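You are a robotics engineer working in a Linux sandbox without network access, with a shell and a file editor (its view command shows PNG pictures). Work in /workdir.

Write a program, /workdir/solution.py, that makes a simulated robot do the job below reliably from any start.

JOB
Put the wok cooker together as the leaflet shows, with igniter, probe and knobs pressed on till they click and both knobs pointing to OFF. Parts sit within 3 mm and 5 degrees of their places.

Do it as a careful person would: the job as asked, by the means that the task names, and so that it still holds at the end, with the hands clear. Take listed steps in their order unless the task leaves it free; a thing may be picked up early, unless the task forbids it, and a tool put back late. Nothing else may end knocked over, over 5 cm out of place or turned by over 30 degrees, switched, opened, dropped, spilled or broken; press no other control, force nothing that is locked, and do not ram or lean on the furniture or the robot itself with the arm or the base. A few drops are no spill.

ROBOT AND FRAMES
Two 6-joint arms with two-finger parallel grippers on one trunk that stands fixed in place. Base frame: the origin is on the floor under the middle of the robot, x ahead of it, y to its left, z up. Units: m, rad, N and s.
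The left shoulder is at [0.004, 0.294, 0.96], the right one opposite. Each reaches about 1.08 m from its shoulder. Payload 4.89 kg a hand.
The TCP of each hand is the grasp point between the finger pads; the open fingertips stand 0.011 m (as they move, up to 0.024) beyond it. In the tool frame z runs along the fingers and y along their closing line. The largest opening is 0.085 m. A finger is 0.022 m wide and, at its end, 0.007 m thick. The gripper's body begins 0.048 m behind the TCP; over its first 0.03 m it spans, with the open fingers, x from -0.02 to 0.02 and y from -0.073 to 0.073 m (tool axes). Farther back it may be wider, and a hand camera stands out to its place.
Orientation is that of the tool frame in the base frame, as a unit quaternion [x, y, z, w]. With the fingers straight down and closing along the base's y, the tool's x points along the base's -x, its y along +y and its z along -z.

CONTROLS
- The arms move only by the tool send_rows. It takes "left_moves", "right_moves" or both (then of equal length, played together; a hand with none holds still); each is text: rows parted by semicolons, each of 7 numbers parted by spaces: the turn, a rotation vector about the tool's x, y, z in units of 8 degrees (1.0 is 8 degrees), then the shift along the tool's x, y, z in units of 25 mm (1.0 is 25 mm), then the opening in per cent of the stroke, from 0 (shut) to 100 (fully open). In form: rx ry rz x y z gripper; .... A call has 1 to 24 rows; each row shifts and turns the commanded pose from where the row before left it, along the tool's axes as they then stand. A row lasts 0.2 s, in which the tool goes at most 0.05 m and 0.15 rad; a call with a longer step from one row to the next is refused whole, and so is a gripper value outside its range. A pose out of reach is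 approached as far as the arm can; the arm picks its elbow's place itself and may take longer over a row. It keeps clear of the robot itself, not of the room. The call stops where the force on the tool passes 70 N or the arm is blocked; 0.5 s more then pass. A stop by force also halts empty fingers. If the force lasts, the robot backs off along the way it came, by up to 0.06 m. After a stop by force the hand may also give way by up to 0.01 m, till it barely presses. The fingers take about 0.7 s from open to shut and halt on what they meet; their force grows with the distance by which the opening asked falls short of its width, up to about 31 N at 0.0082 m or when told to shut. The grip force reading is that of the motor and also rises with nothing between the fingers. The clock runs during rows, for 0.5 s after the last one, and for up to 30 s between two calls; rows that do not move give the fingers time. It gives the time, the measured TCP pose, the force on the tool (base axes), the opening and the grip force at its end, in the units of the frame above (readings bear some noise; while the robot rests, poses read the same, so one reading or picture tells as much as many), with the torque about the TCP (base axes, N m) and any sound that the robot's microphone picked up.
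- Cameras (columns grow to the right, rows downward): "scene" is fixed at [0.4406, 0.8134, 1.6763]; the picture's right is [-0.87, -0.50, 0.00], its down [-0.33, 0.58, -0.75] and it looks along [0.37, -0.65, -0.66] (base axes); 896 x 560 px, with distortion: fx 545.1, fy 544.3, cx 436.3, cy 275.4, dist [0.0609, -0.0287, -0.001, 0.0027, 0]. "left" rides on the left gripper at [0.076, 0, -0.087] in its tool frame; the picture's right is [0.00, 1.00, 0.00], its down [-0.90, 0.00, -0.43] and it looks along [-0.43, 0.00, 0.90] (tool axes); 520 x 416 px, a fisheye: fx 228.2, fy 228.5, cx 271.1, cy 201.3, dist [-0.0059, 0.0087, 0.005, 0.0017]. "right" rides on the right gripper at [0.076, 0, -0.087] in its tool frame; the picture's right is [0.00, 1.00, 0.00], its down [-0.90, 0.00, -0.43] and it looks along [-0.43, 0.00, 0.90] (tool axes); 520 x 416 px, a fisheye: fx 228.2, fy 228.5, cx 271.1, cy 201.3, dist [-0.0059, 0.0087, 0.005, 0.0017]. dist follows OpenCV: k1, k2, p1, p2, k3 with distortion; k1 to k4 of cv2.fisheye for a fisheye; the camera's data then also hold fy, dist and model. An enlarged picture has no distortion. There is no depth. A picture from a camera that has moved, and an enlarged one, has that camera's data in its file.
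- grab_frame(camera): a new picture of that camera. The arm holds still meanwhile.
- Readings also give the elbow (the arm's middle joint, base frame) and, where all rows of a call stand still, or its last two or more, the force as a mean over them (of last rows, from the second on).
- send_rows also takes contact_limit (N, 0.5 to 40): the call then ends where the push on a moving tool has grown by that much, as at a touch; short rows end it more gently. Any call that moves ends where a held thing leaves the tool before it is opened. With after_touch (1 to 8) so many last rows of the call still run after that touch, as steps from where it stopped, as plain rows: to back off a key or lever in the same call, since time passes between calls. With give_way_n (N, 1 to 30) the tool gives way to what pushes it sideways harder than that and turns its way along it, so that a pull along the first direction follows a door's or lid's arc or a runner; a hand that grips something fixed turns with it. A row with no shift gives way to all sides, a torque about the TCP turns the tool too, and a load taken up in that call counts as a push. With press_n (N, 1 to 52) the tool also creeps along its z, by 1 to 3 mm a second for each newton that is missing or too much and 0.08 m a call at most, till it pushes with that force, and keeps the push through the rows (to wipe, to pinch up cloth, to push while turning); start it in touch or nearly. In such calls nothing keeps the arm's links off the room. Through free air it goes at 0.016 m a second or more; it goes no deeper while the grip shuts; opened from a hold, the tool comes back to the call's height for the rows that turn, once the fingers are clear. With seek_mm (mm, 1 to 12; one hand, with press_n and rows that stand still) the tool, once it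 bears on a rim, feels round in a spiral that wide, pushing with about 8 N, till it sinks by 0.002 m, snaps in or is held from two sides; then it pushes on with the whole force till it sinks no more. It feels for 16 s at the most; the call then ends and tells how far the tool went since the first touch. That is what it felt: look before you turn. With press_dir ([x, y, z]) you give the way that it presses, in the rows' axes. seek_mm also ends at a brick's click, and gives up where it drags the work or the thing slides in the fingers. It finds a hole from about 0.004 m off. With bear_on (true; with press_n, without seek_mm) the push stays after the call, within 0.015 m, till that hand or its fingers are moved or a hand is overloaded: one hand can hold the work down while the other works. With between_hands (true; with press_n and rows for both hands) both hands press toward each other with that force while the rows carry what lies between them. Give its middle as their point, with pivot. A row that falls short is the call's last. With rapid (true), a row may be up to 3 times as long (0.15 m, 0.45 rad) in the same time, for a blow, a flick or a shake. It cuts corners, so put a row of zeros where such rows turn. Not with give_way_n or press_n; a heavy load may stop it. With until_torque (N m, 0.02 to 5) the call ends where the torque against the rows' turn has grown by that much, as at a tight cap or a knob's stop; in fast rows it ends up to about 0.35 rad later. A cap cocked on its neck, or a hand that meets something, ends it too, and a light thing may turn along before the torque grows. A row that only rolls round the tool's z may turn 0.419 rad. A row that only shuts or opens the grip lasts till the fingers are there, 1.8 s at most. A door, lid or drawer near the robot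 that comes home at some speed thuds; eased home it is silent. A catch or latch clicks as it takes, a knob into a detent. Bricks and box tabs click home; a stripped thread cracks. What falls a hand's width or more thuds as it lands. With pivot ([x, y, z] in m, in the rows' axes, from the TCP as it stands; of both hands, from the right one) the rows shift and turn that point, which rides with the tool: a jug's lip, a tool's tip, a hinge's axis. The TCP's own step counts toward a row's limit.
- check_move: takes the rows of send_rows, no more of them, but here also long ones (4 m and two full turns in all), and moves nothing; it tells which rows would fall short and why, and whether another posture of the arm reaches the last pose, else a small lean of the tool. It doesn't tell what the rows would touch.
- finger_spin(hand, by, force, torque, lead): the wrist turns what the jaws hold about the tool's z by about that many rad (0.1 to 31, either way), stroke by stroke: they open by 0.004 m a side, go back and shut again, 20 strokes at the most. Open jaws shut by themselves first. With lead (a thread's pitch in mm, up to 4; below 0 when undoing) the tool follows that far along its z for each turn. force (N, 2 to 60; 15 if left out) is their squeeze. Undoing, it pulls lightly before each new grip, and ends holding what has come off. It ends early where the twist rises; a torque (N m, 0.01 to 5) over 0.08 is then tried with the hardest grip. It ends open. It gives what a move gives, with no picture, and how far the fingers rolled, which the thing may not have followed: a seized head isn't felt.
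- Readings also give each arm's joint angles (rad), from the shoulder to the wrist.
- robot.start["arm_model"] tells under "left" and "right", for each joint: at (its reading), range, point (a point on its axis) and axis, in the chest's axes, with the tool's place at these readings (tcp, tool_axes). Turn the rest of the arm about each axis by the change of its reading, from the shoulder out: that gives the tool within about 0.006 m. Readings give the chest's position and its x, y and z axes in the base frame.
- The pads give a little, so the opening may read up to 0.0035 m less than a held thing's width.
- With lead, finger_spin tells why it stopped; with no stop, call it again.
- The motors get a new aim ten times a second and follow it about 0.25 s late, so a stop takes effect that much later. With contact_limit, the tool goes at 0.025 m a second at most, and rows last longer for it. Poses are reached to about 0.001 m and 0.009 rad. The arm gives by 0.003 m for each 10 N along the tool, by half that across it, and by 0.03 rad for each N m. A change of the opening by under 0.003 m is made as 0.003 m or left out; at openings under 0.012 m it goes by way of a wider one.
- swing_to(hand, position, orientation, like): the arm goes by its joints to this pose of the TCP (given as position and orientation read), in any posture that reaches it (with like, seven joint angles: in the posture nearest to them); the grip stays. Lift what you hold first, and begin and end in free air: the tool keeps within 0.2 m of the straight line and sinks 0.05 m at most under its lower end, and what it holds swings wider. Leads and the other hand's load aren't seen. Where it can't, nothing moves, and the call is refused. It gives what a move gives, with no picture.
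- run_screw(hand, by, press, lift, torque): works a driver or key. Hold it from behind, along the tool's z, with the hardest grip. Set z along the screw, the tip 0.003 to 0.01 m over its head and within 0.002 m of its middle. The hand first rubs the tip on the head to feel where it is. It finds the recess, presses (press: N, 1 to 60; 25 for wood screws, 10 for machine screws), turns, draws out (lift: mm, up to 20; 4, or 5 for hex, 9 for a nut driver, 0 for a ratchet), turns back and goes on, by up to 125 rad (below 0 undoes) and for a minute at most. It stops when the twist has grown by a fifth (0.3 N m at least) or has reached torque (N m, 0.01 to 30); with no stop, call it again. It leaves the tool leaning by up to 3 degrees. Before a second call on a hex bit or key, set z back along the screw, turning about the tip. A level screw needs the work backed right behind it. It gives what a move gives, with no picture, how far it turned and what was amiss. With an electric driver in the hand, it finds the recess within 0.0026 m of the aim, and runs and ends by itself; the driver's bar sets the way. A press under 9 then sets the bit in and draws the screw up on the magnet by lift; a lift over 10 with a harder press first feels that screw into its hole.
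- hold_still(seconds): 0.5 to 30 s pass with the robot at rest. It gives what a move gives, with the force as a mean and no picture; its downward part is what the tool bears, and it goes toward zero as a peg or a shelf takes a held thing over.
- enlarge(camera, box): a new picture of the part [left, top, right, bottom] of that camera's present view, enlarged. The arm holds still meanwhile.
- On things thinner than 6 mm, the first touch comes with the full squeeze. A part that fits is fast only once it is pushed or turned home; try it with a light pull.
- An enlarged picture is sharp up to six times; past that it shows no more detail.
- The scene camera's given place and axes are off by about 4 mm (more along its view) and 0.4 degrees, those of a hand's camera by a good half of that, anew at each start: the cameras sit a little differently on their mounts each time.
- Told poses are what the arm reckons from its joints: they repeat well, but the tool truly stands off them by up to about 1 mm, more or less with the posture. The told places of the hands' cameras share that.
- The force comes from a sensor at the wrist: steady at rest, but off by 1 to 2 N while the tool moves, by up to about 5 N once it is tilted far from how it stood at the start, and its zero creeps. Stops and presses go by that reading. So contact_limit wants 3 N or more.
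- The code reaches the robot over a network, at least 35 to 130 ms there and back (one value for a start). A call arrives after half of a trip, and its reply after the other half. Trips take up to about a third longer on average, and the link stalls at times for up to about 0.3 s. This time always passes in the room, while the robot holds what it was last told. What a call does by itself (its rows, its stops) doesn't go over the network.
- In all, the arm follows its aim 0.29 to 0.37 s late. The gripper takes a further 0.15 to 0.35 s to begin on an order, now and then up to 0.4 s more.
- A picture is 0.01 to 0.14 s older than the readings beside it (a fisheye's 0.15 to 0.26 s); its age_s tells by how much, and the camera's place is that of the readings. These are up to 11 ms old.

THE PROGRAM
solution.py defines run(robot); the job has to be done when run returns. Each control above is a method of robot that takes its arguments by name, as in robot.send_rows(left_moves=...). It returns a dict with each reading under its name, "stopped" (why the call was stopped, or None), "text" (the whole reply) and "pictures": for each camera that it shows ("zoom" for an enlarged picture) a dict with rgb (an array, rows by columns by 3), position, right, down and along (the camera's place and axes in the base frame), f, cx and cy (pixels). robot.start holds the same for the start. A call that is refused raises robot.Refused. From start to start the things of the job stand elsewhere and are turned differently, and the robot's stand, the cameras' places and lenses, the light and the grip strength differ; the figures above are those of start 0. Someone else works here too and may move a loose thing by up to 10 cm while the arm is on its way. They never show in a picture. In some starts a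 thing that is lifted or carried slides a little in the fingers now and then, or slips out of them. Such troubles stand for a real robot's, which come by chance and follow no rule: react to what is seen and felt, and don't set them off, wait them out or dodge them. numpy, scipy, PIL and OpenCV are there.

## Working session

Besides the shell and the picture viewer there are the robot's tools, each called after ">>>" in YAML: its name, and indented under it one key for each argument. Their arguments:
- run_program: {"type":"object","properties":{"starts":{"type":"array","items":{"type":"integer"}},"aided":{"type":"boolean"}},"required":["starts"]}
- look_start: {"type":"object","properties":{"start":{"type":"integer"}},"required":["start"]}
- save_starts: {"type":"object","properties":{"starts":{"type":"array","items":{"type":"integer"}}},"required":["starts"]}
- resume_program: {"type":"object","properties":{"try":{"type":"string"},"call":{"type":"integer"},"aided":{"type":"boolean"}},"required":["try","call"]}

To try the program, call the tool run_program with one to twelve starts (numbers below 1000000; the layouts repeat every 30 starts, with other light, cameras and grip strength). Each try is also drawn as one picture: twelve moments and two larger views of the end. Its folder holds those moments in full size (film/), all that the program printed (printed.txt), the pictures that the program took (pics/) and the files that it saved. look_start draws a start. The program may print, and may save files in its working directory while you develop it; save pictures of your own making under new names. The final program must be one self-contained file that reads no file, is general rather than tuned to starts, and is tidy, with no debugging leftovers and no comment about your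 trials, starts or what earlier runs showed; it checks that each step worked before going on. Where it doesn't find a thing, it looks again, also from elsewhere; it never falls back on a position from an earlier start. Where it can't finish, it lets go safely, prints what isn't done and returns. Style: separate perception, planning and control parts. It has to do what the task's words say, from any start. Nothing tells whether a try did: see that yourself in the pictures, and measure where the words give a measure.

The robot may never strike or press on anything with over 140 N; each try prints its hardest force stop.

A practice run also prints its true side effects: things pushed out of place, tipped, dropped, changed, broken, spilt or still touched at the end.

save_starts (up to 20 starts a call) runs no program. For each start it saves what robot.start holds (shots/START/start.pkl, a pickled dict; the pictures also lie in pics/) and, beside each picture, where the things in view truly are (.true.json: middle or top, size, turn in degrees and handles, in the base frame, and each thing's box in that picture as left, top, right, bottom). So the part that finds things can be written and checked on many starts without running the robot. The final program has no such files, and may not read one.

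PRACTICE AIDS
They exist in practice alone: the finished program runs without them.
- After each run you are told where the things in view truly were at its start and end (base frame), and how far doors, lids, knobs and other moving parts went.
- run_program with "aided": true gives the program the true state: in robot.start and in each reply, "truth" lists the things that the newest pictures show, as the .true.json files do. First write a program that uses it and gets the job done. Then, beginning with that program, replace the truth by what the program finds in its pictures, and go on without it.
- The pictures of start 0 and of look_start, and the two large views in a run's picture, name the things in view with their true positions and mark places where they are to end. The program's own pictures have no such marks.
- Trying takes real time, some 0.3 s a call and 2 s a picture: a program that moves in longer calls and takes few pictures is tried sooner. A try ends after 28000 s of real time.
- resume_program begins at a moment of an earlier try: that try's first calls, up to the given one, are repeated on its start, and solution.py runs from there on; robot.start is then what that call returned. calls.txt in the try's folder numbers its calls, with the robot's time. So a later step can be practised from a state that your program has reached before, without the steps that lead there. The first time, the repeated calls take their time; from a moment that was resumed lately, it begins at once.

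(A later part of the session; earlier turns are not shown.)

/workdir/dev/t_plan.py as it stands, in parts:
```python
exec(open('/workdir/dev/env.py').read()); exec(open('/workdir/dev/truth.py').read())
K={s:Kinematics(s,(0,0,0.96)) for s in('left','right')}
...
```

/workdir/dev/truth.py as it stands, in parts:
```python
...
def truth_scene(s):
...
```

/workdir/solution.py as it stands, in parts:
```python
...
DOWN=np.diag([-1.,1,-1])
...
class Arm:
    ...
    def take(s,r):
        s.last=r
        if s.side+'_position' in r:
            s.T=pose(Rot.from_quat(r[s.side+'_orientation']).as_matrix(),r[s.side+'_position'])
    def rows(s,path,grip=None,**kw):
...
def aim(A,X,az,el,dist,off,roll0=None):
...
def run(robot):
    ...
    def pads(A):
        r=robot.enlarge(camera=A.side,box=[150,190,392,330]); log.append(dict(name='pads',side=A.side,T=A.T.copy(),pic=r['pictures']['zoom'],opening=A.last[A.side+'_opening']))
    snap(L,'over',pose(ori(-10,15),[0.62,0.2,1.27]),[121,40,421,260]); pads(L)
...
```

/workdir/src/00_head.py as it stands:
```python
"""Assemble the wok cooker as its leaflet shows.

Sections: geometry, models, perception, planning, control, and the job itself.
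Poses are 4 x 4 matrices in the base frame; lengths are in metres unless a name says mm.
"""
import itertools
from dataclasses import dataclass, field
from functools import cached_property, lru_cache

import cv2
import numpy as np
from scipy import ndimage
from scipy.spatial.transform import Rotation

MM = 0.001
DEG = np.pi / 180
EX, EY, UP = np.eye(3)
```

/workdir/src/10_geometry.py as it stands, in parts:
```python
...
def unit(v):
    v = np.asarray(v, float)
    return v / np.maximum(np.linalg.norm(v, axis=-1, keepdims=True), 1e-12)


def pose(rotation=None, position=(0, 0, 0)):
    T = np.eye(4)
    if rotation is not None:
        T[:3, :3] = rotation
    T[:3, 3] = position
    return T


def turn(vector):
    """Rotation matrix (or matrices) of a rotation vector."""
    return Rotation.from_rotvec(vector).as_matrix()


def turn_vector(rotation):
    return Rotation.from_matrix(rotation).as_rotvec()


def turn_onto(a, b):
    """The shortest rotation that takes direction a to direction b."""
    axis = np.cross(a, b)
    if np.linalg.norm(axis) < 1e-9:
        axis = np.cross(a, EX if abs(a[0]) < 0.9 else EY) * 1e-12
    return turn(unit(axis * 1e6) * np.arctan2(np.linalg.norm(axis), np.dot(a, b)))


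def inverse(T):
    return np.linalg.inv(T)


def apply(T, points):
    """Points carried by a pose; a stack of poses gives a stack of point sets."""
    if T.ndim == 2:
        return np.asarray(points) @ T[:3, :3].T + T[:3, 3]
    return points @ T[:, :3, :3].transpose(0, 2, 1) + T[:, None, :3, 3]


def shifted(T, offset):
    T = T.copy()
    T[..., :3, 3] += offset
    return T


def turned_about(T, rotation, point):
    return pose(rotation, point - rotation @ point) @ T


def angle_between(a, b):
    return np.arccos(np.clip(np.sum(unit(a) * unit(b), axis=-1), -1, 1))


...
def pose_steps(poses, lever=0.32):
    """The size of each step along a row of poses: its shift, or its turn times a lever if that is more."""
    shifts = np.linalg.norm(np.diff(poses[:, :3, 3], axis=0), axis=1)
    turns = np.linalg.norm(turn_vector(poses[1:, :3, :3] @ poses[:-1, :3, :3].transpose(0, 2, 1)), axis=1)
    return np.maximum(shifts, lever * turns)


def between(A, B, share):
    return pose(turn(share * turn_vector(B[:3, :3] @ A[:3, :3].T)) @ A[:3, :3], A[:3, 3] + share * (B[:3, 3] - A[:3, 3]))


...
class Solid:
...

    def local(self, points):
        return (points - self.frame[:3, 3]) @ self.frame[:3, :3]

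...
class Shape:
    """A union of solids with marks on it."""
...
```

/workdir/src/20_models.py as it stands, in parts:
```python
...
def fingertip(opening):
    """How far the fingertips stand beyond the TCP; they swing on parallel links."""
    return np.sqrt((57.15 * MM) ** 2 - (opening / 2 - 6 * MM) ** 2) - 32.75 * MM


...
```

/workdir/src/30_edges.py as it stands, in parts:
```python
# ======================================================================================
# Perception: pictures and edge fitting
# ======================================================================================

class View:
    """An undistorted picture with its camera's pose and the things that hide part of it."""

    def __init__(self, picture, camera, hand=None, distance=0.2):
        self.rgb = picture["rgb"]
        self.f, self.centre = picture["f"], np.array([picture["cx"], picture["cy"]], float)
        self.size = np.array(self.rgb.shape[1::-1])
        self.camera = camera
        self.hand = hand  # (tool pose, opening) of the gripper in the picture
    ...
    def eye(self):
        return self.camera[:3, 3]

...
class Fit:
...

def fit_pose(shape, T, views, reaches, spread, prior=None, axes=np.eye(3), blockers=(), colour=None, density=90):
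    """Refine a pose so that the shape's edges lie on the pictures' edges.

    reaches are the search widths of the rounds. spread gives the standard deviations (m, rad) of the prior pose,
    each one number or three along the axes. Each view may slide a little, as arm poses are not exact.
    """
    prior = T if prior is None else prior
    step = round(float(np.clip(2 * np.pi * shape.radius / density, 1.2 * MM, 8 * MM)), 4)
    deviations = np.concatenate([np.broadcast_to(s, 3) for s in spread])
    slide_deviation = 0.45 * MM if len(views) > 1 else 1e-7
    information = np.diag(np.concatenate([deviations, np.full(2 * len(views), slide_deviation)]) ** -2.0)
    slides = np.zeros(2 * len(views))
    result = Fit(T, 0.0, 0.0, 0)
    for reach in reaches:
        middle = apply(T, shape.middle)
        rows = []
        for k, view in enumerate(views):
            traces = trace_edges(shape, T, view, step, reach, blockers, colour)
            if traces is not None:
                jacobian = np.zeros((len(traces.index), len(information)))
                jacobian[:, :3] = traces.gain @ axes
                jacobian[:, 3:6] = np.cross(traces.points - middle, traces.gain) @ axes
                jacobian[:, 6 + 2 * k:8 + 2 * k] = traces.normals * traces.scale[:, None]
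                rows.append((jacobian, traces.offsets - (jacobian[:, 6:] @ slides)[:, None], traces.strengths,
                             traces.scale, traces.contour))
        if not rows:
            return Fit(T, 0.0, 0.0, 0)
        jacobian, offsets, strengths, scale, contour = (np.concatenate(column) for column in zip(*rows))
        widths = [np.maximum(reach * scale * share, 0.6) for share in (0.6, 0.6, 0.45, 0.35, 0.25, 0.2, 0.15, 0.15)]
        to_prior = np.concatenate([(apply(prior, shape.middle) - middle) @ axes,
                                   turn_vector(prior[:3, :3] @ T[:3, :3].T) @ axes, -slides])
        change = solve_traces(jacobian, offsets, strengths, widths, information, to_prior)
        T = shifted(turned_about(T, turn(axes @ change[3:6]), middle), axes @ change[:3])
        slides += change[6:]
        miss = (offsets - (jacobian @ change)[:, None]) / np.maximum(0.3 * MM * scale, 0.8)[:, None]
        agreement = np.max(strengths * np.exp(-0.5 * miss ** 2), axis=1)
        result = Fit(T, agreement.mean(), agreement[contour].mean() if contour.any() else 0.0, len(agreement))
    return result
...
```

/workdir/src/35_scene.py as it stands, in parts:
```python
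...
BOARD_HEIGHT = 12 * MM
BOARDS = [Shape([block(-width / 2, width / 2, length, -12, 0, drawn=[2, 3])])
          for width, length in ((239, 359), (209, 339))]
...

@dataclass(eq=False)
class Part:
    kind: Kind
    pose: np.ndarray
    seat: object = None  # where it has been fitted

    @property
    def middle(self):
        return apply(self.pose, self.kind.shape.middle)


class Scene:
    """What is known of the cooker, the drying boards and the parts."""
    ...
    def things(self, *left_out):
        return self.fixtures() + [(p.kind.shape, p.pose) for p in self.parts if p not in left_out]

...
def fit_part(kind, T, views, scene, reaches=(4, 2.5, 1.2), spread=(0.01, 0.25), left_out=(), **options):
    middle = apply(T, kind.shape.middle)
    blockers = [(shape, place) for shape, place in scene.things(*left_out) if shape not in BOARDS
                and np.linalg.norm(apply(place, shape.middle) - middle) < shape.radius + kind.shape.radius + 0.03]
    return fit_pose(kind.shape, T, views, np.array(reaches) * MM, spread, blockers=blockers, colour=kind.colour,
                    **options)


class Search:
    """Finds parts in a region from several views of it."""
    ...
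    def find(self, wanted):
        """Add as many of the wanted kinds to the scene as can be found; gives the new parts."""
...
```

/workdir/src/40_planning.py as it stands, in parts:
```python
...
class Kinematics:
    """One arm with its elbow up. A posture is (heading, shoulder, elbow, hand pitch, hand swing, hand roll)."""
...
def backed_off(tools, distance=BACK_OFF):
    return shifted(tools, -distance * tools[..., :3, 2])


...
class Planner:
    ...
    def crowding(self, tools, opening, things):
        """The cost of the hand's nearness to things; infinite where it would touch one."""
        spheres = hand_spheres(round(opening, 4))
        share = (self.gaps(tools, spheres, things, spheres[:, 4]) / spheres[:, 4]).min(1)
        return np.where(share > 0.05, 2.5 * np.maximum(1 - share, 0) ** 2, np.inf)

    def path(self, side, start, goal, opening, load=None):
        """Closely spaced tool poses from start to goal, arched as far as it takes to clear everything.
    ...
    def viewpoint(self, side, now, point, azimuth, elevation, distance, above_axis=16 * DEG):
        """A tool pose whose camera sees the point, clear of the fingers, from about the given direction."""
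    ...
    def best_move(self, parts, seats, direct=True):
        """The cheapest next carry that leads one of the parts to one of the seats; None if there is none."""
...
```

```bash
cd /workdir; cat > src/37_tracking.py <<'E'
def nearest_equivalent(kind, T, like):
    """The pose T, for a round part spun about its axis to come nearest to another pose."""
    return pose(turn_onto(like[:3, 2], T[:3, 2]) @ like[:3, :3], T[:3, 3]) if kind.round else T


def refit_resting(scene, part, views):
    """Fit a part that is expected to rest about where it was last seen."""
    axis = abs(part.pose[2, 2])
    lean = 0.01 if axis > 0.995 or part.kind.shape is PLUG and axis < 0.1 else 0.05
    spread = ((6 * MM, 6 * MM, 0.7 * MM), (lean, lean, 0.15))
    fits = [fit_part(part.kind, shifted(part.pose, np.array(offset) * MM), views, scene, (3, 2, 1.2, 0.8), spread,
                     [part], prior=part.pose, density=140)
            for offset in ((0, 0, 0), (3, 0, 0), (-3, 0, 0), (0, 3, 0), (0, -3, 0))]
    return max(fits, key=lambda fit: fit.contour + fit.support)


def fit_held(kind, held, view):
    """Fit a part in the hand, where it may have slid between the pads; held is its expected pose in the tool frame."""
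    tool, opening = view.hand
    pads = np.array([0, 0, fingertip(opening) - PAD_CORNER])
    sag = 0.06 if kind.shape.radius > 0.055 and kind.round else 0.02

    def fit_from(x, z, swing, slide):
        start = tool @ shifted(turned_about(held, turn(EY * swing * DEG), pads), np.array([x, 0, z]) * MM)
        return fit_pose(kind.shape, start, [view], np.array([3, 2, 1.2, 0.7]) * MM, ((slide, 0.4 * MM, slide), (sag, 0.12, 0.02)),
                        axes=tool[:3, :3], colour=kind.colour, density=140, about=apply(inverse(held), pads))

    def quality(fit):
        return fit.contour + fit.support

    near = max((fit_from(x, 0, swing, 1.5 * MM) for x, swing in ((0, 0), (0, 5), (0, -5), (2, 0), (-2, 0))), key=quality)
    far = max((fit_from(*start, 3 * MM) for start in itertools.product((-6, 0, 6), (0, 6), (-20, -10, 10, 20))), key=quality)
    return far if quality(far) > quality(near) + 0.15 else near


def fit_assembly(scene, view, blockers=()):
    """Fit the cooker together with the parts seated on it."""
    solids, marks = list(COOKER.solids), COOKER.marks
    for part in scene.parts:
        if part.seat:
            solids += [solid.placed(part.seat.place) for solid in part.kind.shape.solids]
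    spread = ((3 * MM, 3 * MM, 0.7 * MM), (0.003, 0.003, 0.008))
    return fit_pose(Shape(solids, marks), scene.cooker, [view], np.array([4, 2.5, 1.5, 0.8]) * MM, spread,
                    blockers=blockers, density=500)


E
python3 - <<'E'
p='/workdir/src/30_edges.py'; s=open(p).read()
s=s.replace("""def fit_pose(shape, T, views, reaches, spread, prior=None, axes=np.eye(3), blockers=(), colour=None, density=90):""",
"""def fit_pose(shape, T, views, reaches, spread, prior=None, axes=np.eye(3), about=None, blockers=(), colour=None,
             density=90):""")
s=s.replace("""    each one number or three along the axes. Each view may slide a little, as arm poses are not exact.
""","""    each one number or three along the axes, at the point about (the shape's middle if left out). Each view may
    slide a little, as arm poses are not exact.
""")
s=s.replace("""    prior = T if prior is None else prior
""","""    prior, about = T if prior is None else prior, shape.middle if about is None else about
""")
s=s.replace("        middle = apply(T, shape.middle)\n        rows = []","        middle = apply(T, about)\n        rows = []")
s=s.replace("(apply(prior, shape.middle) - middle) @ axes","(apply(prior, about) - middle) @ axes")
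s=s.replace('''class View:''','''def camera_pose(picture):
    axes = np.column_stack([picture["right"], picture["down"], picture["along"]])
    return pose(Rotation.from_matrix(axes).as_matrix(), picture["position"])


class View:''')
open(p,'w').write(s)
p='/workdir/src/10_geometry.py'; s=open(p).read()
s=s.replace('''    def local(self, points):''','''    def placed(self, T):
        moved = copy.copy(self)
        moved.frame = T @ self.frame
        return moved

    def local(self, points):''')
open(p,'w').write(s)
p='/workdir/src/00_head.py'; s=open(p).read()
s=s.replace("import itertools\n","import copy\nimport itertools\n").replace("dataclass, field","dataclass")
open(p,'w').write(s)
E
cat > src/50_control.py <<'E'
# ======================================================================================
# Control: one arm with its gripper and camera
# ======================================================================================

class Trouble(Exception):
    """Something did not go as planned; another attempt may put it right."""


class Arm:
    LONGEST_ROW, MOST_ROWS = 45 * MM, 24
    TOUCH = 4.0  # N

    def __init__(self, robot, side):
        self.robot, self.side = robot, side
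        self.opening = STROKE  # as last ordered
        self.note(robot.start)
        self.aim = self.tool   # where the rows sent so far have left the commanded pose
        self.fisheye = robot.start["pictures"][side]
        self.told_mount = inverse(self.tool) @ camera_pose(self.fisheye)
        self.mount = None

    def note(self, reply):
        rotation = Rotation.from_quat(reply[f"{self.side}_orientation"]).as_matrix()
        self.tool = pose(rotation, reply[f"{self.side}_position"])
        self.width = reply[f"{self.side}_opening"]
        self.force = np.array(reply[f"{self.side}_force"])
        self.clicked = "click" in reply["text"].lower()

    def send(self, poses, **options):
        """Take the tool through the poses, a row each; gives why the robot stopped, or None."""
        for first in range(0, len(poses), self.MOST_ROWS):
            rows = []
            for T in poses[first:first + self.MOST_ROWS]:
                step, self.aim = inverse(self.aim) @ T, T
                row = (*turn_vector(step[:3, :3]) / (8 * DEG), *step[:3, 3] / (25 * MM), 100 * self.opening / STROKE)
                rows.append(" ".join(f"{value:.4f}" for value in row))
            reply = self.robot.send_rows(**{f"{self.side}_moves": "; ".join(rows)}, **options)
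            self.note(reply)
            miss = pose_steps(np.array([self.aim, self.tool]), 0.15)[0]
            dev_reply(self, reply, options, len(rows), miss)  #DEV
            self.aim = between(self.aim, self.tool, 1 if reply["stopped"] or miss > 2.5 * MM else 0.4)
            if reply["stopped"]:
                return reply["stopped"]
            if miss > 12 * MM and "press_n" not in options:
                return "the arm fell short"
        return None

    def line(self, goal, step, start=None):
        start = self.aim if start is None else start
        count = int(pose_steps(np.array([start, goal]))[0] / step) + 1
        return [between(start, goal, (k + 1) / count) for k in range(count)]

    def follow(self, path):
        """Move through free air along closely spaced poses, gently at both ends."""
        way = np.append(0, np.cumsum(pose_steps(path) + 1e-9))
        count = 1
        while True:
            steps = np.minimum(np.minimum(np.arange(count, 0, -1) * 0.012, np.arange(1, count + 1) * 0.018), self.LONGEST_ROW)
            if steps.sum() >= way[-1]:
                break
            count += 1
        places = np.interp(np.cumsum(steps) * way[-1] / steps.sum(), way, np.arange(len(path)))
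        poses = [between(path[int(p)], path[min(int(p) + 1, len(path) - 1)], p % 1) for p in places]
        stopped = self.send(poses + poses[-1:])
        if stopped:
            raise Trouble(f"the {self.side} arm stopped on its way: {stopped}")

    def glide(self, goal):
        self.follow(np.array([self.aim] + self.line(goal, 0.01)))

    def feel(self, goal, slow=0.0, start=None):
        """Move straight towards goal, slowly over the last stretch, till something is touched; gives whether it was."""
        poses = self.line(start, 5 * MM) if start is not None else []
        start = self.aim if start is None else start
        length = np.linalg.norm(goal[:3, 3] - start[:3, 3])
        near = between(goal, start, min(slow / max(length, 1e-6), 1))
        poses += self.line(near, 5 * MM, start) + (self.line(goal, 1.5 * MM, near) if slow else [])
        return self.send(poses, contact_limit=self.TOUCH) is not None

    def push_down(self, force, rows=5, **options):
        return self.send([self.aim] * rows, press_n=force, press_dir=(-self.aim[2, :3]).round(4).tolist(), **options)

    def set_opening(self, opening):
        self.opening = float(np.clip(opening, 0, STROKE))
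        self.send([self.aim])

    def enlarged(self, box):
        box = np.clip(box, 0, np.tile(self.fisheye["rgb"].shape[1::-1], 2)).round().astype(int).tolist()
        reply = self.robot.enlarge(camera=self.side, box=box)
        dev_truth(reply)  #DEV
        return reply["pictures"]["zoom"]

    def calibrate(self):
        """Find the camera's true place on the hand from its open fingers; gives whether that worked."""
        self.mount = calibrate_mount(self.enlarged([150, 190, 392, 330]), self.told_mount)
        return self.mount is not None

    def look(self, point, radius):
        """An enlarged view of what lies within radius of a point."""
        sight = apply(inverse(self.tool @ self.told_mount), point)
        distance, f = np.linalg.norm(sight), self.fisheye["f"]
        centre = (self.fisheye["cx"], self.fisheye["cy"]) + f * angle_between(sight, UP) * unit(sight[:2])
        half = max(f * np.arctan(radius / distance), 44)
        picture = self.enlarged(np.concatenate([centre - half, centre + half]))
        self.tool = camera_pose(picture) @ inverse(self.told_mount)
        return View(picture, self.tool @ self.mount, (self.tool, self.width), distance)


E
cat > src/60_job.py <<'E'
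# ======================================================================================
# The job
# ======================================================================================

class Job:
    OVERVIEWS = ((0.62, 0.2, -10), (0.62, -0.1, -10), (0.55, 0.35, 10))  # x, y and heading (degrees) of the left hand
    SURVEY_SIGHTS = ((0, 90), (-70, 58), (0, 52), (70, 58))  # azimuth and elevation in degrees
    BOARD_LOADS = ([DRIP_BOWL, LARGE_CROWN, SMALL_CROWN, PROBE, IGNITER],
                   [FLAME_RING, FLAME_CAP] + 4 * [FINGER] + 2 * [GAS_KNOB])

    def __init__(self, robot):
        self.arms = {side: Arm(robot, side) for side in ("left", "right")}
        self.kinematics = {side: Kinematics(side, robot.start["chest position"]) for side in self.arms}
        self.scene = self.planner = None
        self.active = None  # the arm that is out over the counter
        self.load = None    # (part, its pose in the tool frame) while one is held

    # ---- moving about

    def travel(self, arm, goal):
        if self.active not in (None, arm):
            self.park(self.active)
        self.active = arm
        arm.follow(self.planner.path(arm.side, arm.aim, goal, max(arm.opening, arm.width), self.load))

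    def park(self, arm):
        self.travel(arm, pose(DOWN, [0.42, 0.48 * self.kinematics[arm.side].sign, self.scene.counter + 0.33]))
        self.active = None

    def views_of(self, arm, point, radius, distance, sights):
        views = []
        arm.opening = STROKE
        for azimuth, elevation in sights:
            tool = self.planner.viewpoint(arm.side, arm.aim, point, azimuth, elevation, distance)
            if tool is not None:
                self.travel(arm, tool)
                if arm.mount is not None or arm.calibrate():
                    views.append(arm.look(point, radius))
        return views

    # ---- finding things

    def find_the_cooker(self):
        arm = self.arms["left"]
        for x, y, heading in self.OVERVIEWS:
            arm.glide(pose(turn(UP * heading * DEG) @ turn(-EY * 15 * DEG) @ DOWN, [x, y, 1.27]))
            if arm.mount is None and not arm.calibrate():
                continue
            view = arm.look(apply(arm.tool, np.array([-0.03, 0, 0.3])), 0.3)
            fit = find_cooker(view, (0.94, 0.96, 0.98))
            if fit and fit.support > 0.42:
                self.scene = Scene(fit.pose)
                self.planner = Planner(self.scene, self.kinematics)
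                self.park(self.arms["right"])
                views = [view] + self.views_of(arm, self.scene.middle, 0.19, 0.3, [(-10, 65)])
                fit = fit_pose(COOKER, fit.pose, views, np.array([6, 3, 2, 1]) * MM, (0.02, (0.002, 0.002, 0.1)), density=200)
                dev_fit("cooker", COOKER, fit, views)  #DEV
                self.scene.cooker, self.scene.counter = fit.pose, fit.pose[2, 3] - COOKER_HEIGHT
                return True
        return False

    def survey(self, side):
        """Look over the counter on one side of the cooker for the board there and the parts that belong to it."""
        scene, sign = self.scene, self.kinematics[side].sign
        corners = scene.middle + np.array([(-0.28, 0.1 * sign, 0), (0.2, 0.62 * sign, 0)])
        low, high = corners.min(0), corners.max(0)
        centre = scene.middle + [-0.08, 0.33 * sign, -0.045]
        views = self.views_of(self.arms[side], centre, 0.24, 0.4, [(sign * a, e) for a, e in self.SURVEY_SIGHTS])
        board, fit = find_board(scene, views, low, high)
        scene.boards[board] = fit.pose
        search = Search(scene, views, low, high, (scene.counter, scene.counter + BOARD_HEIGHT))
        found = search.find(self.BOARD_LOADS[BOARDS.index(board)])
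        dev_found(side, found, views, scene)  #DEV

    def inspect(self, part):
        """Look at a part from close by and find it anew; it is dropped from the scene if it is not there."""
        scene, middle, radius = self.scene, part.middle, part.kind.shape.radius + 0.035
        side = self.nearest_arm(middle)
        views = self.views_of(self.arms[side], middle, radius, 0.2, ((-55, 62), (0, 88), (55, 62)))
        scene.parts.remove(part)
        found = Search(scene, views, middle - radius, middle + radius, self.levels(middle)).find([part.kind])
        dev_found("inspect", found, views, scene)  #DEV
        for new in found:
            new.inspected = True

    def nearest_arm(self, point):
        return min(self.arms, key=lambda side: np.linalg.norm(point - self.kinematics[side].base)
                   - 0.1 * (self.arms[side] is self.active))

    def levels(self, point):
        scene = self.scene
        on_top = COOKER.distance(apply(inverse(scene.cooker), point * [1, 1, 0] + (scene.counter + 0.03) * UP)) < 0
        return (scene.cooker[2, 3],) if on_top else (scene.counter, scene.counter + BOARD_HEIGHT)

    # ---- handling a part

    def pick_up(self, move):
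        arm, part, grip = self.arms[move.side], move.part, move.grip
        part.pose = move.source
        before = backed_off(part.pose @ grip.tool)
        roomy = np.isfinite(self.planner.crowding(before[None], STROKE, self.scene.things())[0])
        arm.opening = STROKE if roomy else grip.width + 2 * move.gap
        self.travel(arm, before)
        view = arm.look(part.middle, part.kind.shape.radius + 0.015)
        fit = refit_resting(self.scene, part, [view])
        dev_fit("pick " + part.kind.name, part.kind.shape, fit, [view], part.pose)  #DEV
        if fit.contour < 0.25:
            part.inspected = False
            self.inspect(part)
            raise Trouble(f"the {part.kind.name} is not where it was seen")
        part.pose = nearest_equivalent(part.kind, fit.pose, part.pose)
        tool = part.pose @ grip.tool
        arm.opening = grip.width + 2 * move.gap
        arm.glide(backed_off(tool, 0.04))
        if arm.feel(tool, slow=6 * MM) and np.linalg.norm(arm.tool[:3, 3] - tool[:3, 3]) > 3 * MM:
            arm.glide(backed_off(arm.aim))
            self.planner.setbacks.append((part.kind, arm.side, tool))
            self.inspect(part)
            raise Trouble(f"the fingers met something beside the {part.kind.name}")
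        arm.set_opening(0)
        held = inverse(arm.tool) @ part.pose
        held = shifted(held, (apply(inverse(grip.tool), part.kind.shape.middle) - apply(held, part.kind.shape.middle)) * EY)
        dev_note(f"grip {grip.width * 1000:.1f} reads {arm.width * 1000:.1f}")  #DEV
        if not -4 * MM < arm.width - grip.width < 4 * MM:
            arm.set_opening(max(arm.width, grip.width) + 2 * move.gap)
            arm.glide(backed_off(arm.aim))
            self.planner.setbacks.append((part.kind, arm.side, tool))
            self.inspect(part)
            raise Trouble(f"the grip on the {part.kind.name} failed")
        self.load = part, held
        arm.glide(shifted(arm.aim, LIFT * UP))

    def line_up(self, arm, target, seat):
        """Bring the held part above its target and sight both; gives the part's pose at the target."""
        scene, (part, held) = self.scene, self.load
        kind = part.kind
        height = LIFT if kind is DRIP_BOWL or not seat else (seat.entry + 20) * MM
        for _ in range(3):
            self.travel(arm, shifted(target @ inverse(held), height * UP))
            middle = apply(target, kind.shape.middle) + 0.4 * height * UP
            view = arm.look(middle, max(kind.shape.radius + 0.03, 0.065))
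            fit = fit_held(kind, held, view)
            dev_fit("held " + kind.name, kind.shape, fit, [view], arm.tool @ held)  #DEV
            held = inverse(arm.tool) @ nearest_equivalent(kind, fit.pose, arm.tool @ held)
            self.load = part, held
            if seat:
                assembly = fit_assembly(scene, view, [(kind.shape, fit.pose)])
                dev_fit("assembly", COOKER, assembly, [view], scene.cooker)  #DEV
                target = nearest_equivalent(kind, assembly.pose @ seat.place, target)
            goal = shifted(target @ inverse(held), height * UP)
            if pose_steps(np.array([goal, arm.tool]), 0.06)[0] < 5 * MM:
                break
        return target

    def lower(self, arm, target, seat):
        """Lower the held part to the target; gives how far above it the part has stopped."""
        goal = target @ inverse(self.load[1])
        entry = (seat.entry if seat else 0) * MM
        arm.feel(shifted(goal, -3 * MM * UP), slow=entry + 7 * MM, start=shifted(goal, (entry + 10 * MM) * UP))
        left = arm.tool[2, 3] - goal[2, 3]
        dev_note(f"lowered: left {left * 1000:.1f} off {((arm.tool - goal)[:2, 3] * 1000).round(1)}")  #DEV
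        if seat and left > entry / 2:
            arm.push_down(10, seek_mm=4)
            dev_note(f"sought: off {((arm.tool - goal)[:3, 3] * 1000).round(1)}")  #DEV
        if seat and seat.clicks:
            arm.push_down(32)
            dev_note(f"pressed: off {((arm.tool - goal)[:3, 3] * 1000).round(1)}")  #DEV
        return arm.tool[2, 3] - goal[2, 3]

    def let_go(self, arm, width):
        part, held = self.load
        part.pose = arm.tool @ held
        arm.set_opening(width + 2 * NARROW_GAP)
        self.load = None
        arm.glide(backed_off(arm.aim))

    def carry(self, move):
        arm, part = self.arms[move.side], move.part
        self.pick_up(move)
        target = self.line_up(arm, move.target, move.seat)
        self.lower(arm, target, move.seat)
        self.let_go(arm, move.grip.width)
        part.pose, part.seat = target, move.seat
        arm.set_opening(STROKE)
        view = arm.look(part.middle, max(part.kind.shape.radius + 0.02, 0.05))
        fit = fit_part(part.kind, target, [view], self.scene, (2.5, 1.5, 0.8), (3 * MM, 0.08), [part], density=140)
        dev_fit("after " + part.kind.name, part.kind.shape, fit, [view], target)  #DEV

    # ---- the leaflet's steps

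    def open_seats(self, step):
        return [seat for seat in step if not any(part.seat is seat for part in self.scene.parts)]

    def advance(self, seats):
        """Make one carry towards filling the seats."""
        def loose():
            return [part for part in self.scene.parts if not part.seat and any(part.kind is s.kind for s in seats)]

        for part in loose():
            if not part.inspected and (part.kind.shape is PLUG or part.pose[2, 2] < 0.99):
                self.inspect(part)
        move = self.planner.best_move(loose(), seats)
        if move is None:
            raise Trouble("no way was found to bring a part to its place")
        dev_move(move)  #DEV
        self.carry(move)

    def run(self):
        if not self.find_the_cooker():
            print("Not done: the cooker was not found.")
            return
        for side in ("right", "left"):
            self.survey(side)
        for step in LEAFLET:
            for _ in range(3 * len(step) + 1):
                if self.open_seats(step):
                    try:
                        self.advance(self.open_seats(step))
                    except Trouble as trouble:
                        print(trouble)
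                        if self.load:
                            self.let_go(self.active, self.active.width)
        self.park(self.active)


def run(robot):
    dev_run(robot, Job)  #DEV
    return  #DEV
    Job(robot).run()
E
sed -i 's/^    seat: object = None  # where it has been fitted/    seat: object = None      # where it has been fitted\n    inspected: bool = False  # whether it has been looked at from close by/' src/35_scene.py
cat > dev/hooks.py <<'E'
# ---- development hooks
import pickle, time, traceback, os
LOG=[]; TXT=open('log.txt','w'); STATE=dict(clock=0.0,truth=None,n=0)
np.set_printoptions(linewidth=200,suppress=True)
def dev_note(s):
    TXT.write(f"[{STATE['clock']:.0f}] {s}\n"); TXT.flush()
def dev_reply(arm,reply,options,n,miss):
    STATE['clock']=reply['clock']
    extra={k:v for k,v in reply.items() if not k.startswith(('left_','right_','chest')) and k not in('text','pictures','clock','stopped','truth')}
    if options or reply['stopped'] or miss>0.0025 or extra:
        dev_note(f"   {arm.side[0]} n{n} {({k:v for k,v in options.items() if k!='press_dir'})} miss {miss*1000:.1f} F{arm.force.round(1)} w{arm.width*1000:.1f} stop={reply['stopped']} {extra or ''}")
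    LOG.append(('reply',reply['clock'],reply['text']))
def dev_truth(reply):
    STATE['truth']=reply.get('truth')
def _pack(v):
    return dict(jpg=cv2.imencode('.png',v.rgb[...,::-1])[1].tobytes(),f=v.f,cx=v.centre[0],cy=v.centre[1],camera=v.camera,hand=v.hand,distance=v.distance)
_packed={}
def _views(views):
    for v in views:
        if not hasattr(v,'pk'): v.pk=_pack(v)
    return [v.pk for v in views]
def _shape_name(shape):
    return [k for k,v in globals().items() if v is shape][0]
def _kind_name(kind):
    return [k for k,v in globals().items() if v is kind][0]
def _scene():
    sc=STATE['job'].scene
    seats=[s for step in LEAFLET for s in step]
    return dict(cooker=sc.cooker.copy(),counter=sc.counter,boards=[(BOARDS.index(b),T.copy()) for b,T in sc.boards.items()],parts=[(_kind_name(p.kind),p.pose.copy(),seats.index(p.seat) if p.seat else None) for p in sc.parts])
def dev_fit(name,shape,fit,views,was=None):
    s=f"#{len(LOG)} {name}: c{fit.contour:.2f} s{fit.support:.2f} n{fit.count} at {apply(fit.pose,shape.middle).round(4)}"
    if was is not None: s+=f" moved {((apply(fit.pose,shape.middle)-apply(was,shape.middle))*1000).round(1)} turned {np.degrees(turn_vector(fit.pose[:3,:3]@was[:3,:3].T)).round(1)}"
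    if STATE['truth']:
        c=apply(fit.pose,shape.middle); t=min((t for t in STATE['truth'] if 'centre' in t),key=lambda t:np.linalg.norm(t['centre']-c))
        s+=f" | {t['name'][-8:]} {((t['centre']-c)*1000).round(1)} t{t['tilt']}"
    dev_note(s); LOG.append(('fit',name,_shape_name(shape),fit.pose,was,_views(views),_scene(),STATE['truth']))
def dev_found(name,found,views,scene):
    dev_note(f"#{len(LOG)} {name}: "+' | '.join(f"{p.kind.name.split()[-1]} {p.info[0]:.2f} {p.middle.round(3)} t{np.degrees(np.arccos(min(1,p.pose[2,2]))):.0f}" for p in found))
    LOG.append(('found',name,_views(views),_scene()))
def dev_move(m):
    a,b=m.source@m.grip.tool,m.target@m.grip.tool
    dev_note(f"== {m.part.kind.name}{'' if m.seat else ' >>'} {m.side} cost {m.cost:.1f} tilt {np.degrees(np.arccos(min(1,-a[2,2]))):.0f}/{np.degrees(np.arccos(min(1,-b[2,2]))):.0f} gap {m.gap*1000:.0f} grip {m.part.kind.grips.index(m.grip) if False else [g is m.grip for g in m.part.kind.grips].index(True)}")
_print=print
def print(*a):
    _print(*a); dev_note('!! '+' '.join(map(str,a)))
def dev_run(robot,Job):
    t0=time.time()
    try:
        STATE['job']=job=Job(robot); job.run()
    except Exception:
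        print(traceback.format_exc())
    pickle.dump(LOG,open('log.pkl','wb'))
    _print(f"clock {STATE['clock']:.0f} real {time.time()-t0:.0f} cpu {time.process_time():.0f}")
E
cat > dev/build.py <<'E'
import sys,glob
final='final' in sys.argv
src=''.join(open(f).read() for f in sorted(glob.glob('/workdir/src/*.py')))
if final: src=''.join(l for l in src.splitlines(True) if '#DEV' not in l)
else:
    src+='\n\n'+open('/workdir/dev/hooks.py').read()
    for extra in sys.argv[1:]: src+='\n\n'+(open(extra).read() if extra.endswith('.py') else extra)+'\n'
compile(src,'solution.py','exec'); open('/workdir/solution.py','w').write(src); print('built',len(src.splitlines()))
E
cp solution.py dev/survey_script.py
cat > dev/mock.py <<'E'
"""smoke test of the job code with a kinematic robot and blank pictures replaced by survey pictures"""
import os; os.chdir('/tmp')
exec(open('/workdir/solution.py').read())
import pickle
st=pickle.load(open('/workdir/shots/0/start.pkl','rb'))
class Robot:
    class Refused(Exception): pass
    start=st
    def __init__(s):
        s.T={k:pose(Rotation.from_quat(st[k+'_orientation']).as_matrix(),st[k+'_position']) for k in('left','right')}; s.w={'left':STROKE,'right':STROKE}; s.t=0
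        s.m={k:inverse(s.T[k])@camera_pose(st['pictures'][k]) for k in s.T}
    def reply(s):
        r=dict(clock=s.t,stopped=None,text='')
        for k in s.T: r.update({k+'_position':s.T[k][:3,3].copy(),k+'_orientation':Rotation.from_matrix(s.T[k][:3,:3]).as_quat(),k+'_opening':s.w[k],k+'_force':[0,0,0],k+'_ft_torque':[0,0,0]})
        return r
    def send_rows(s,left_moves=None,right_moves=None,**kw):
        k='left' if left_moves else 'right'; rows=(left_moves or right_moves).split(';'); assert len(rows)<=24
        for r in rows:
            v=np.array(r.split(),float); assert np.linalg.norm(v[:3])*8*DEG<=.15 and np.linalg.norm(v[3:6])<=2 and 0<=v[6]<=100,v
            s.T[k]=s.T[k]@pose(turn(v[:3]*8*DEG),v[3:6]*.025); s.w[k]=v[6]*STROKE/100 or STATE.get('w',0); s.t+=.2
        s.t+=.6; return s.reply()
    def hold_still(s,seconds): s.t+=seconds+.6; return s.reply()
    def enlarge(s,camera,box):
        C=s.T[camera]@s.m[camera]; f=228*520/(box[2]-box[0]); assert box[2]>box[0] and box[3]>box[1],box
        return dict(pictures=dict(zoom=dict(rgb=np.random.randint(90,110,(520,520,3),np.uint8),f=f,cx=260-((box[0]+box[2])/2-271)*f/228,cy=260-((box[1]+box[3])/2-201)*f/228,position=C[:3,3],right=C[:3,0],down=C[:3,1],along=C[:3,2])))
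import glob,json,sys
exec(open('/workdir/dev/truth.py').read())
S=int(sys.argv[1]) if len(sys.argv)>1 else 1
sc,tr=truth_scene(S)
calibrate_mount=lambda p,m:m
find_cooker=lambda v,h:Fit(sc.cooker,1,1,1)
_fp=fit_pose
def fit_pose(shape,T,*a,**k):
    if np.random.rand()<.05: _fp(shape,T,*a,**k)
    return Fit(k.get('prior',T) if k.get('prior') is not None else T,.9,.9,50)
find_board=lambda scene,views,low,high:(BOARDS[int(low[1]<sc.middle[1])],Fit(sc.boards[BOARDS[int(low[1]<sc.middle[1])]],1,1,1))
def _find(self,wanted,*a,**k):
    out=[]; wanted=list(wanted)
    for p in sc.parts:
        if p.kind in wanted and not any(p is q for q in self.scene.parts) and np.all(p.middle[:2]>self.low[:2]) and np.all(p.middle[:2]<self.high[:2]):
            wanted.remove(p.kind); p.info=(1.5,None); p.merit=1.5; out.append(p); self.scene.parts.append(p)
    return out
Search.find=_find
_dm=dev_move
def dev_move(m): STATE['w']=m.grip.width; _dm(m)
run(Robot())
E
python3 dev/build.py && timeout 500 python3 dev/mock.py 1; grep -c . /tmp/log.txt; grep '==' /tmp/log.txt
```

```text
built 1913
clock 368 real 3 cpu 4
132
[48] == igniter left cost 0.9 tilt 45/45 gap 7 grip 15
[73] == flame probe right cost 1.1 tilt 45/45 gap 7 grip 14
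[103] == drip bowl left cost 0.5 tilt 0/0 gap 7 grip 1
[136] == grey crown left cost 0.1 tilt 0/0 gap 7 grip 0
[154] == brass crown left cost 0.1 tilt 14/12 gap 7 grip 2
[174] == flame ring left cost 0.1 tilt 0/0 gap 7 grip 1
[192] == flame cap right cost 0.5 tilt 12/12 gap 7 grip 3
[215] == support finger right cost 0.1 tilt 0/0 gap 7 grip 12
[237] == support finger left cost 0.1 tilt 12/12 gap 7 grip 15
[265] == support finger left cost 0.2 tilt 13/12 gap 7 grip 15
[285] == support finger left cost 0.5 tilt 25/25 gap 7 grip 16
[319] == knob right cost 0.4 tilt 0/0 gap 7 grip 0
[339] == knob right cost 0.6 tilt 30/0 gap 7 grip 0
```

>>> run_program:
  starts: [2,29,1,5]
  aided: true

```text
start 2: the program ran to its end; ended at 802 s after 354 calls; force stops 0; side effects: none; picture: runs/008_start2/film.png
truly, at the start (base frame, m): wok cooker body middle [0.715, 0.035, 0.945], turned -90.0 degrees; drip bowl middle [0.717, 0.468, 0.92], turned 45.0 degrees; large grey crown middle [0.662, 0.259, 0.922], turned -94.0 degrees; small brass crown middle [0.563, 0.226, 0.923], turned -88.0 degrees; black flame ring middle [0.703, -0.216, 0.918], turned 35.0 degrees; black flame cap middle [0.533, -0.282, 0.92], turned -90.0 degrees; wok support finger middle [0.708, -0.45, 0.944], turned 180.0 degrees; wok support finger middle [0.613, -0.385, 0.944], turned -74.0 degrees; wok support finger middle [0.562, -0.409, 0.944], turned -89.0 degrees; wok support finger middle [0.524, -0.388, 0.944], turned -90.0 degrees; white igniter middle [0.487, 0.195, 0.907], turned -18.0 degrees; copper flame probe middle [0.515, 0.274, 0.919], turned -167.0 degrees; black gas knob middle [0.511, -0.136, 0.924], turned -106.0 degrees; black gas knob middle [0.528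, -0.212, 0.924], turned -90.0 degrees; small drying board middle [0.605, -0.285, 0.906], turned -90.0 degrees; large drying board middle [0.633, 0.364, 0.906], turned -88.0 degrees
truly, at the end (base frame, m): wok cooker body middle [0.715, 0.035, 0.945], turned -90.0 degrees; drip bowl middle [0.732, 0.035, 0.97], turned 7.0 degrees; large grey crown middle [0.731, 0.036, 0.984], turned -117.0 degrees; small brass crown middle [0.731, 0.035, 0.99], turned -131.0 degrees; black flame ring middle [0.732, 0.036, 0.994], turned 50.0 degrees; black flame cap middle [0.73, 0.034, 1.002], turned -1.0 degrees; wok support finger middle [0.665, -0.032, 0.994], turned -135.0 degrees; wok support finger middle [0.797, -0.031, 0.994], turned -45.0 degrees; wok support finger middle [0.665, 0.102, 0.994], turned 135.0 degrees; wok support finger middle [0.798, 0.102, 0.994], turned 45.0 degrees; white igniter middle [0.487, 0.195, 0.907], turned -18.0 degrees; copper flame probe middle [0.731, 0.007, 0.993], turned -95.0 degrees; black gas knob middle [0.578, -0.004, 0.998], turned -91.0 degrees; black gas knob middle [0.579, -0.005, 0.974], turned -92.0 degrees; large drying board middle [0.633, 0.364, 0.906], turned -88.0 degrees; small drying board middle [0.605, -0.285, 0.906], turned -90.0 degrees
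truly, parts that move: left pan cupboard door turns from 0 (shut) to 94 (open) degrees: 0 at the start, 0 to 0 on the way, 0 at the end; top drawer unit drawer slides from 0 (shut) to 475 (open) mm: 0 at the start, 0 to 0 on the way, 0 at the end; right pan cupboard door turns from 0 (shut) to 94 (open) degrees: 0 at the start, 0 to 0 on the way, 0 at the end
the right arm stopped on its way: the arm fell short
the right arm stopped on its way: the arm fell short
the left arm stopped on its way: the arm fell short
the right arm stopped on its way: the arm fell short
the right arm stopped on its way: the arm fell short
the right arm stopped on its way: the arm fell short
the right arm stopped on its way: the arm fell short
the right arm stopped on its way: the arm fell short
the left arm stopped on its way: the arm fell short
the left arm stopped on its way: the arm fell short
the left arm stopped on its way: the arm fell short
the left arm stopped on its way: the arm fell short
the left arm stopped on its way: the arm fell short
the left arm stopped on its way: the arm fell short
clock 802 real 1764 cpu 25

start 29: the program ran to its end; ended at 677 s after 318 calls; force stops 0; side effects: none; picture: runs/008_start29/film.png
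truly, at the start (base frame, m): wok cooker body middle [0.715, 0.135, 0.945], turned -90.0 degrees; drip bowl middle [0.705, 0.542, 0.92], turned -11.0 degrees; large grey crown middle [0.66, 0.364, 0.922], turned -91.0 degrees; small brass crown middle [0.512, 0.368, 0.923], turned 67.0 degrees; black flame ring middle [0.624, -0.065, 0.918], turned 179.0 degrees; black flame cap middle [0.515, -0.105, 0.92], turned -153.0 degrees; wok support finger middle [0.719, -0.356, 0.944], turned 165.0 degrees; wok support finger middle [0.658, -0.263, 0.944], turned -165.0 degrees; wok support finger middle [0.578, -0.288, 0.944], turned -90.0 degrees; wok support finger middle [0.503, -0.219, 0.944], turned 95.0 degrees; white igniter middle [0.568, 0.58, 0.919], turned -164.0 degrees; copper flame probe middle [0.535, 0.566, 0.919], turned 121.0 degrees; black gas knob middle [0.528, -0.042, 0.924], turned -90.0 degrees; black gas knob middle [0.618, -0.189, 0.924], turned -140.0 degrees; small drying board middle [0.605, -0.185, 0.906], turned -90.0 degrees; large drying board middle [0.613, 0.47, 0.906], turned -91.0 degrees
truly, at the end (base frame, m): wok cooker body middle [0.715, 0.135, 0.945], turned -90.0 degrees; drip bowl middle [0.73, 0.135, 0.97], turned -47.0 degrees; large grey crown middle [0.73, 0.135, 0.984], turned -130.0 degrees; small brass crown middle [0.731, 0.135, 0.99], turned -6.0 degrees; black flame ring middle [0.731, 0.135, 0.994], turned -99.0 degrees; black flame cap middle [0.731, 0.135, 1.002], turned 177.0 degrees; wok support finger middle [0.665, 0.068, 0.994], turned -135.0 degrees; wok support finger middle [0.798, 0.201, 0.994], turned 45.0 degrees; wok support finger middle [0.797, 0.068, 0.994], turned -45.0 degrees; wok support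 finger middle [0.665, 0.201, 0.994], turned 135.0 degrees; white igniter middle [0.557, 0.625, 0.919], turned 104.0 degrees; copper flame probe middle [0.731, 0.106, 0.994], turned -160.0 degrees; black gas knob middle [0.528, -0.042, 0.924], turned -90.0 degrees; black gas knob middle [0.579, 0.175, 0.974], turned -90.0 degrees; large drying board middle [0.613, 0.47, 0.906], turned -91.0 degrees
truly, parts that move: left pan cupboard door turns from 0 (shut) to 94 (open) degrees: 0 at the start, 0 to 0 on the way, 0 at the end; right pan cupboard door turns from 0 (shut) to 94 (open) degrees: 0 at the start, 0 to 0 on the way, 0 at the end; top drawer unit drawer slides from 0 (shut) to 475 (open) mm: 0 at the start, 0 to 0 on the way, 0 at the end
the fingers met something beside the flame probe
no way was found to bring a part to its place
no way was found to bring a part to its place
no way was found to bring a part to its place
no way was found to bring a part to its place
no way was found to bring a part to its place
the left arm stopped on its way: the arm fell short
the left arm stopped on its way: the arm fell short
the left arm stopped on its way: stopped in row 4 (left hand): the held thing left the tool; the commanded pose is now the measured one
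the flame cap is not where it was seen
no way was found to bring a part to its place
no way was found to bring a part to its place
the left arm stopped on its way: the arm fell short
the left arm stopped on its way: the arm fell short
the left arm stopped on its way: the arm fell short
the left arm stopped on its way: the arm fell short
the left arm stopped on its way: the arm fell short
the left arm stopped on its way: the arm fell short
the left arm stopped on its way: the arm fell short
clock 677 real 1494 cpu 26

start 1: the program ran to its end; ended at 717 s after 321 calls; force stops 0; side effects: none; picture: runs/008_start1/film.png
truly, at the start (base frame, m): wok cooker body middle [0.715, 0.135, 0.945], turned -90.0 degrees; drip bowl middle [0.669, 0.544, 0.92], turned -155.0 degrees; large grey crown middle [0.671, 0.342, 0.922], turned 102.0 degrees; small brass crown middle [0.504, 0.289, 0.918], turned -161.0 degrees; black flame ring middle [0.644, -0.092, 0.918], turned -87.0 degrees; black flame cap middle [0.501, -0.028, 0.92], turned -49.0 degrees; wok support finger middle [0.678, -0.205, 0.944], turned 23.0 degrees; wok support finger middle [0.645, -0.293, 0.944], turned -87.0 degrees; wok support finger middle [0.566, -0.306, 0.944], turned -62.0 degrees; wok support finger middle [0.724, -0.312, 0.944], turned 110.0 degrees; white igniter middle [0.508, 0.544, 0.919], turned 98.0 degrees; copper flame probe middle [0.542, 0.386, 0.919], turned -133.0 degrees; black gas knob middle [0.505, -0.335, 0.92], turned 12.0 degrees; black gas knob middle [0.533, -0.122, 0.924], turned -87.0 degrees; small drying board middle [0.613, -0.192, 0.906], turned -87.0 degrees; large drying board middle [0.63, 0.464, 0.906], turned -88.0 degrees
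truly, at the end (base frame, m): wok cooker body middle [0.715, 0.135, 0.945], turned -90.0 degrees; drip bowl middle [0.732, 0.134, 0.97], turned 172.0 degrees; large grey crown middle [0.732, 0.135, 0.984], turned 64.0 degrees; small brass crown middle [0.732, 0.134, 0.99], turned 136.0 degrees; black flame ring middle [0.732, 0.135, 0.994], turned -73.0 degrees; black flame cap middle [0.732, 0.134, 1.002], turned -33.0 degrees; wok support finger middle [0.797, 0.202, 0.994], turned 45.0 degrees; wok support finger middle [0.663, 0.204, 1.003], turned 136.0 degrees; wok support finger middle [0.799, 0.068, 0.993], turned -47.0 degrees; wok support finger middle [0.664, 0.069, 0.994], turned -135.0 degrees; white igniter middle [0.486, 0.554, 0.907], turned -4.0 degrees; copper flame probe middle [0.731, 0.106, 0.993], turned -173.0 degrees; black gas knob middle [0.505, -0.335, 0.92], turned 12.0 degrees; black gas knob middle [0.579, 0.175, 0.974], turned -92.0 degrees; large drying board middle [0.63, 0.464, 0.906], turned -88.0 degrees
truly, parts that move: left pan cupboard door turns from 0 (shut) to 94 (open) degrees: 0 at the start, 0 to 0 on the way, 0 at the end; right pan cupboard door turns from 0 (shut) to 94 (open) degrees: 0 at the start, 0 to 0 on the way, 0 at the end; top drawer unit drawer slides from 0 (shut) to 475 (open) mm: 0 at the start, 0 to 0 on the way, 0 at the end
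the left arm stopped on its way: the arm fell short
the left arm stopped on its way: the arm fell short
the left arm stopped on its way: the arm fell short
the left arm stopped on its way: the arm fell short
no way was found to bring a part to its place
no way was found to bring a part to its place
no way was found to bring a part to its place
the right arm stopped on its way: the arm fell short
the left arm stopped on its way: the arm fell short
the left arm stopped on its way: the arm fell short
the left arm stopped on its way: the arm fell short
the left arm stopped on its way: the arm fell short
the left arm stopped on its way: the arm fell short
the left arm stopped on its way: the arm fell short
clock 717 real 1625 cpu 25

start 5: the program ran to its end; ended at 725 s after 325 calls; force stops 0; side effects: none; picture: runs/008_start5/film.png
truly, at the start (base frame, m): wok cooker body middle [0.744, 0.031, 0.945], turned -91.0 degrees; drip bowl middle [0.692, 0.445, 0.92], turned -90.0 degrees; large grey crown middle [0.718, 0.257, 0.922], turned -90.0 degrees; small brass crown middle [0.603, 0.267, 0.923], turned -15.0 degrees; black flame ring middle [0.694, -0.195, 0.918], turned -91.0 degrees; black flame cap middle [0.774, -0.298, 0.913], turned -88.0 degrees; wok support finger middle [0.736, -0.397, 0.944], turned -91.0 degrees; wok support finger middle [0.66, -0.293, 0.944], turned -170.0 degrees; wok support finger middle [0.628, -0.395, 0.944], turned -91.0 degrees; wok support finger middle [0.57, -0.262, 0.944], turned -107.0 degrees; white igniter middle [0.624, 0.318, 0.919], turned 25.0 degrees; copper flame probe middle [0.523, 0.373, 0.907], turned 12.0 degrees; black gas knob middle [0.571, -0.147, 0.924], turned -158.0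 degrees; black gas knob middle [0.682, -0.405, 0.924], turned 116.0 degrees; small drying board middle [0.657, -0.292, 0.906], turned -91.0 degrees; large drying board middle [0.67, 0.362, 0.906], turned -90.0 degrees
truly, at the end (base frame, m): wok cooker body middle [0.744, 0.031, 0.945], turned -91.0 degrees; drip bowl middle [0.761, 0.031, 0.97], turned -128.0 degrees; large grey crown middle [0.76, 0.031, 0.984], turned -122.0 degrees; small brass crown middle [0.76, 0.031, 0.99], turned -63.0 degrees; black flame ring middle [0.761, 0.03, 0.994], turned -44.0 degrees; black flame cap middle [0.774, -0.298, 0.913], turned -88.0 degrees; wok support finger middle [0.828, 0.096, 0.994], turned 44.0 degrees; wok support finger middle [0.691, -0.034, 0.994], turned -136.0 degrees; wok support finger middle [0.825, -0.038, 0.994], turned -46.0 degrees; wok support finger middle [0.694, 0.099, 0.994], turned 134.0 degrees; white igniter middle [0.626, 0.314, 0.919], turned -60.0 degrees; copper flame probe middle [0.759, 0.002, 0.993], turned -3.0 degrees; black gas knob middle [0.609, 0.074, 0.974], turned -92.0 degrees; black gas knob middle [0.682, -0.405, 0.924], turned 116.0 degrees; large drying board middle [0.67, 0.362, 0.906], turned -90.0 degrees; small drying board middle [0.657, -0.292, 0.906], turned -91.0 degrees
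truly, parts that move: left pan cupboard door turns from 0 (shut) to 94 (open) degrees: 0 at the start, 0 to 0 on the way, 0 at the end; top drawer unit drawer slides from 0 (shut) to 475 (open) mm: 0 at the start, 0 to 0 on the way, 0 at the end; right pan cupboard door turns from 0 (shut) to 94 (open) degrees: 0 at the start, 0 to 0 on the way, 0 at the end
the left arm stopped on its way: the arm fell short
the right arm stopped on its way: the arm fell short
the right arm stopped on its way: the arm fell short
the right arm stopped on its way: the arm fell short
the right arm stopped on its way: the arm fell short
the left arm stopped on its way: the arm fell short
the right arm stopped on its way: the arm fell short
no way was found to bring a part to its place
no way was found to bring a part to its place
no way was found to bring a part to its place
no way was found to bring a part to its place
no way was found to bring a part to its place
no way was found to bring a part to its place
the left arm stopped on its way: the arm fell short
the left arm stopped on its way: the arm fell short
the left arm stopped on its way: the arm fell short
the left arm stopped on its way: the arm fell short
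the left arm stopped on its way: the arm fell short
the left arm stopped on its way: the arm fell short
the left arm stopped on its way: the arm fell short
clock 725 real 1529 cpu 24
```

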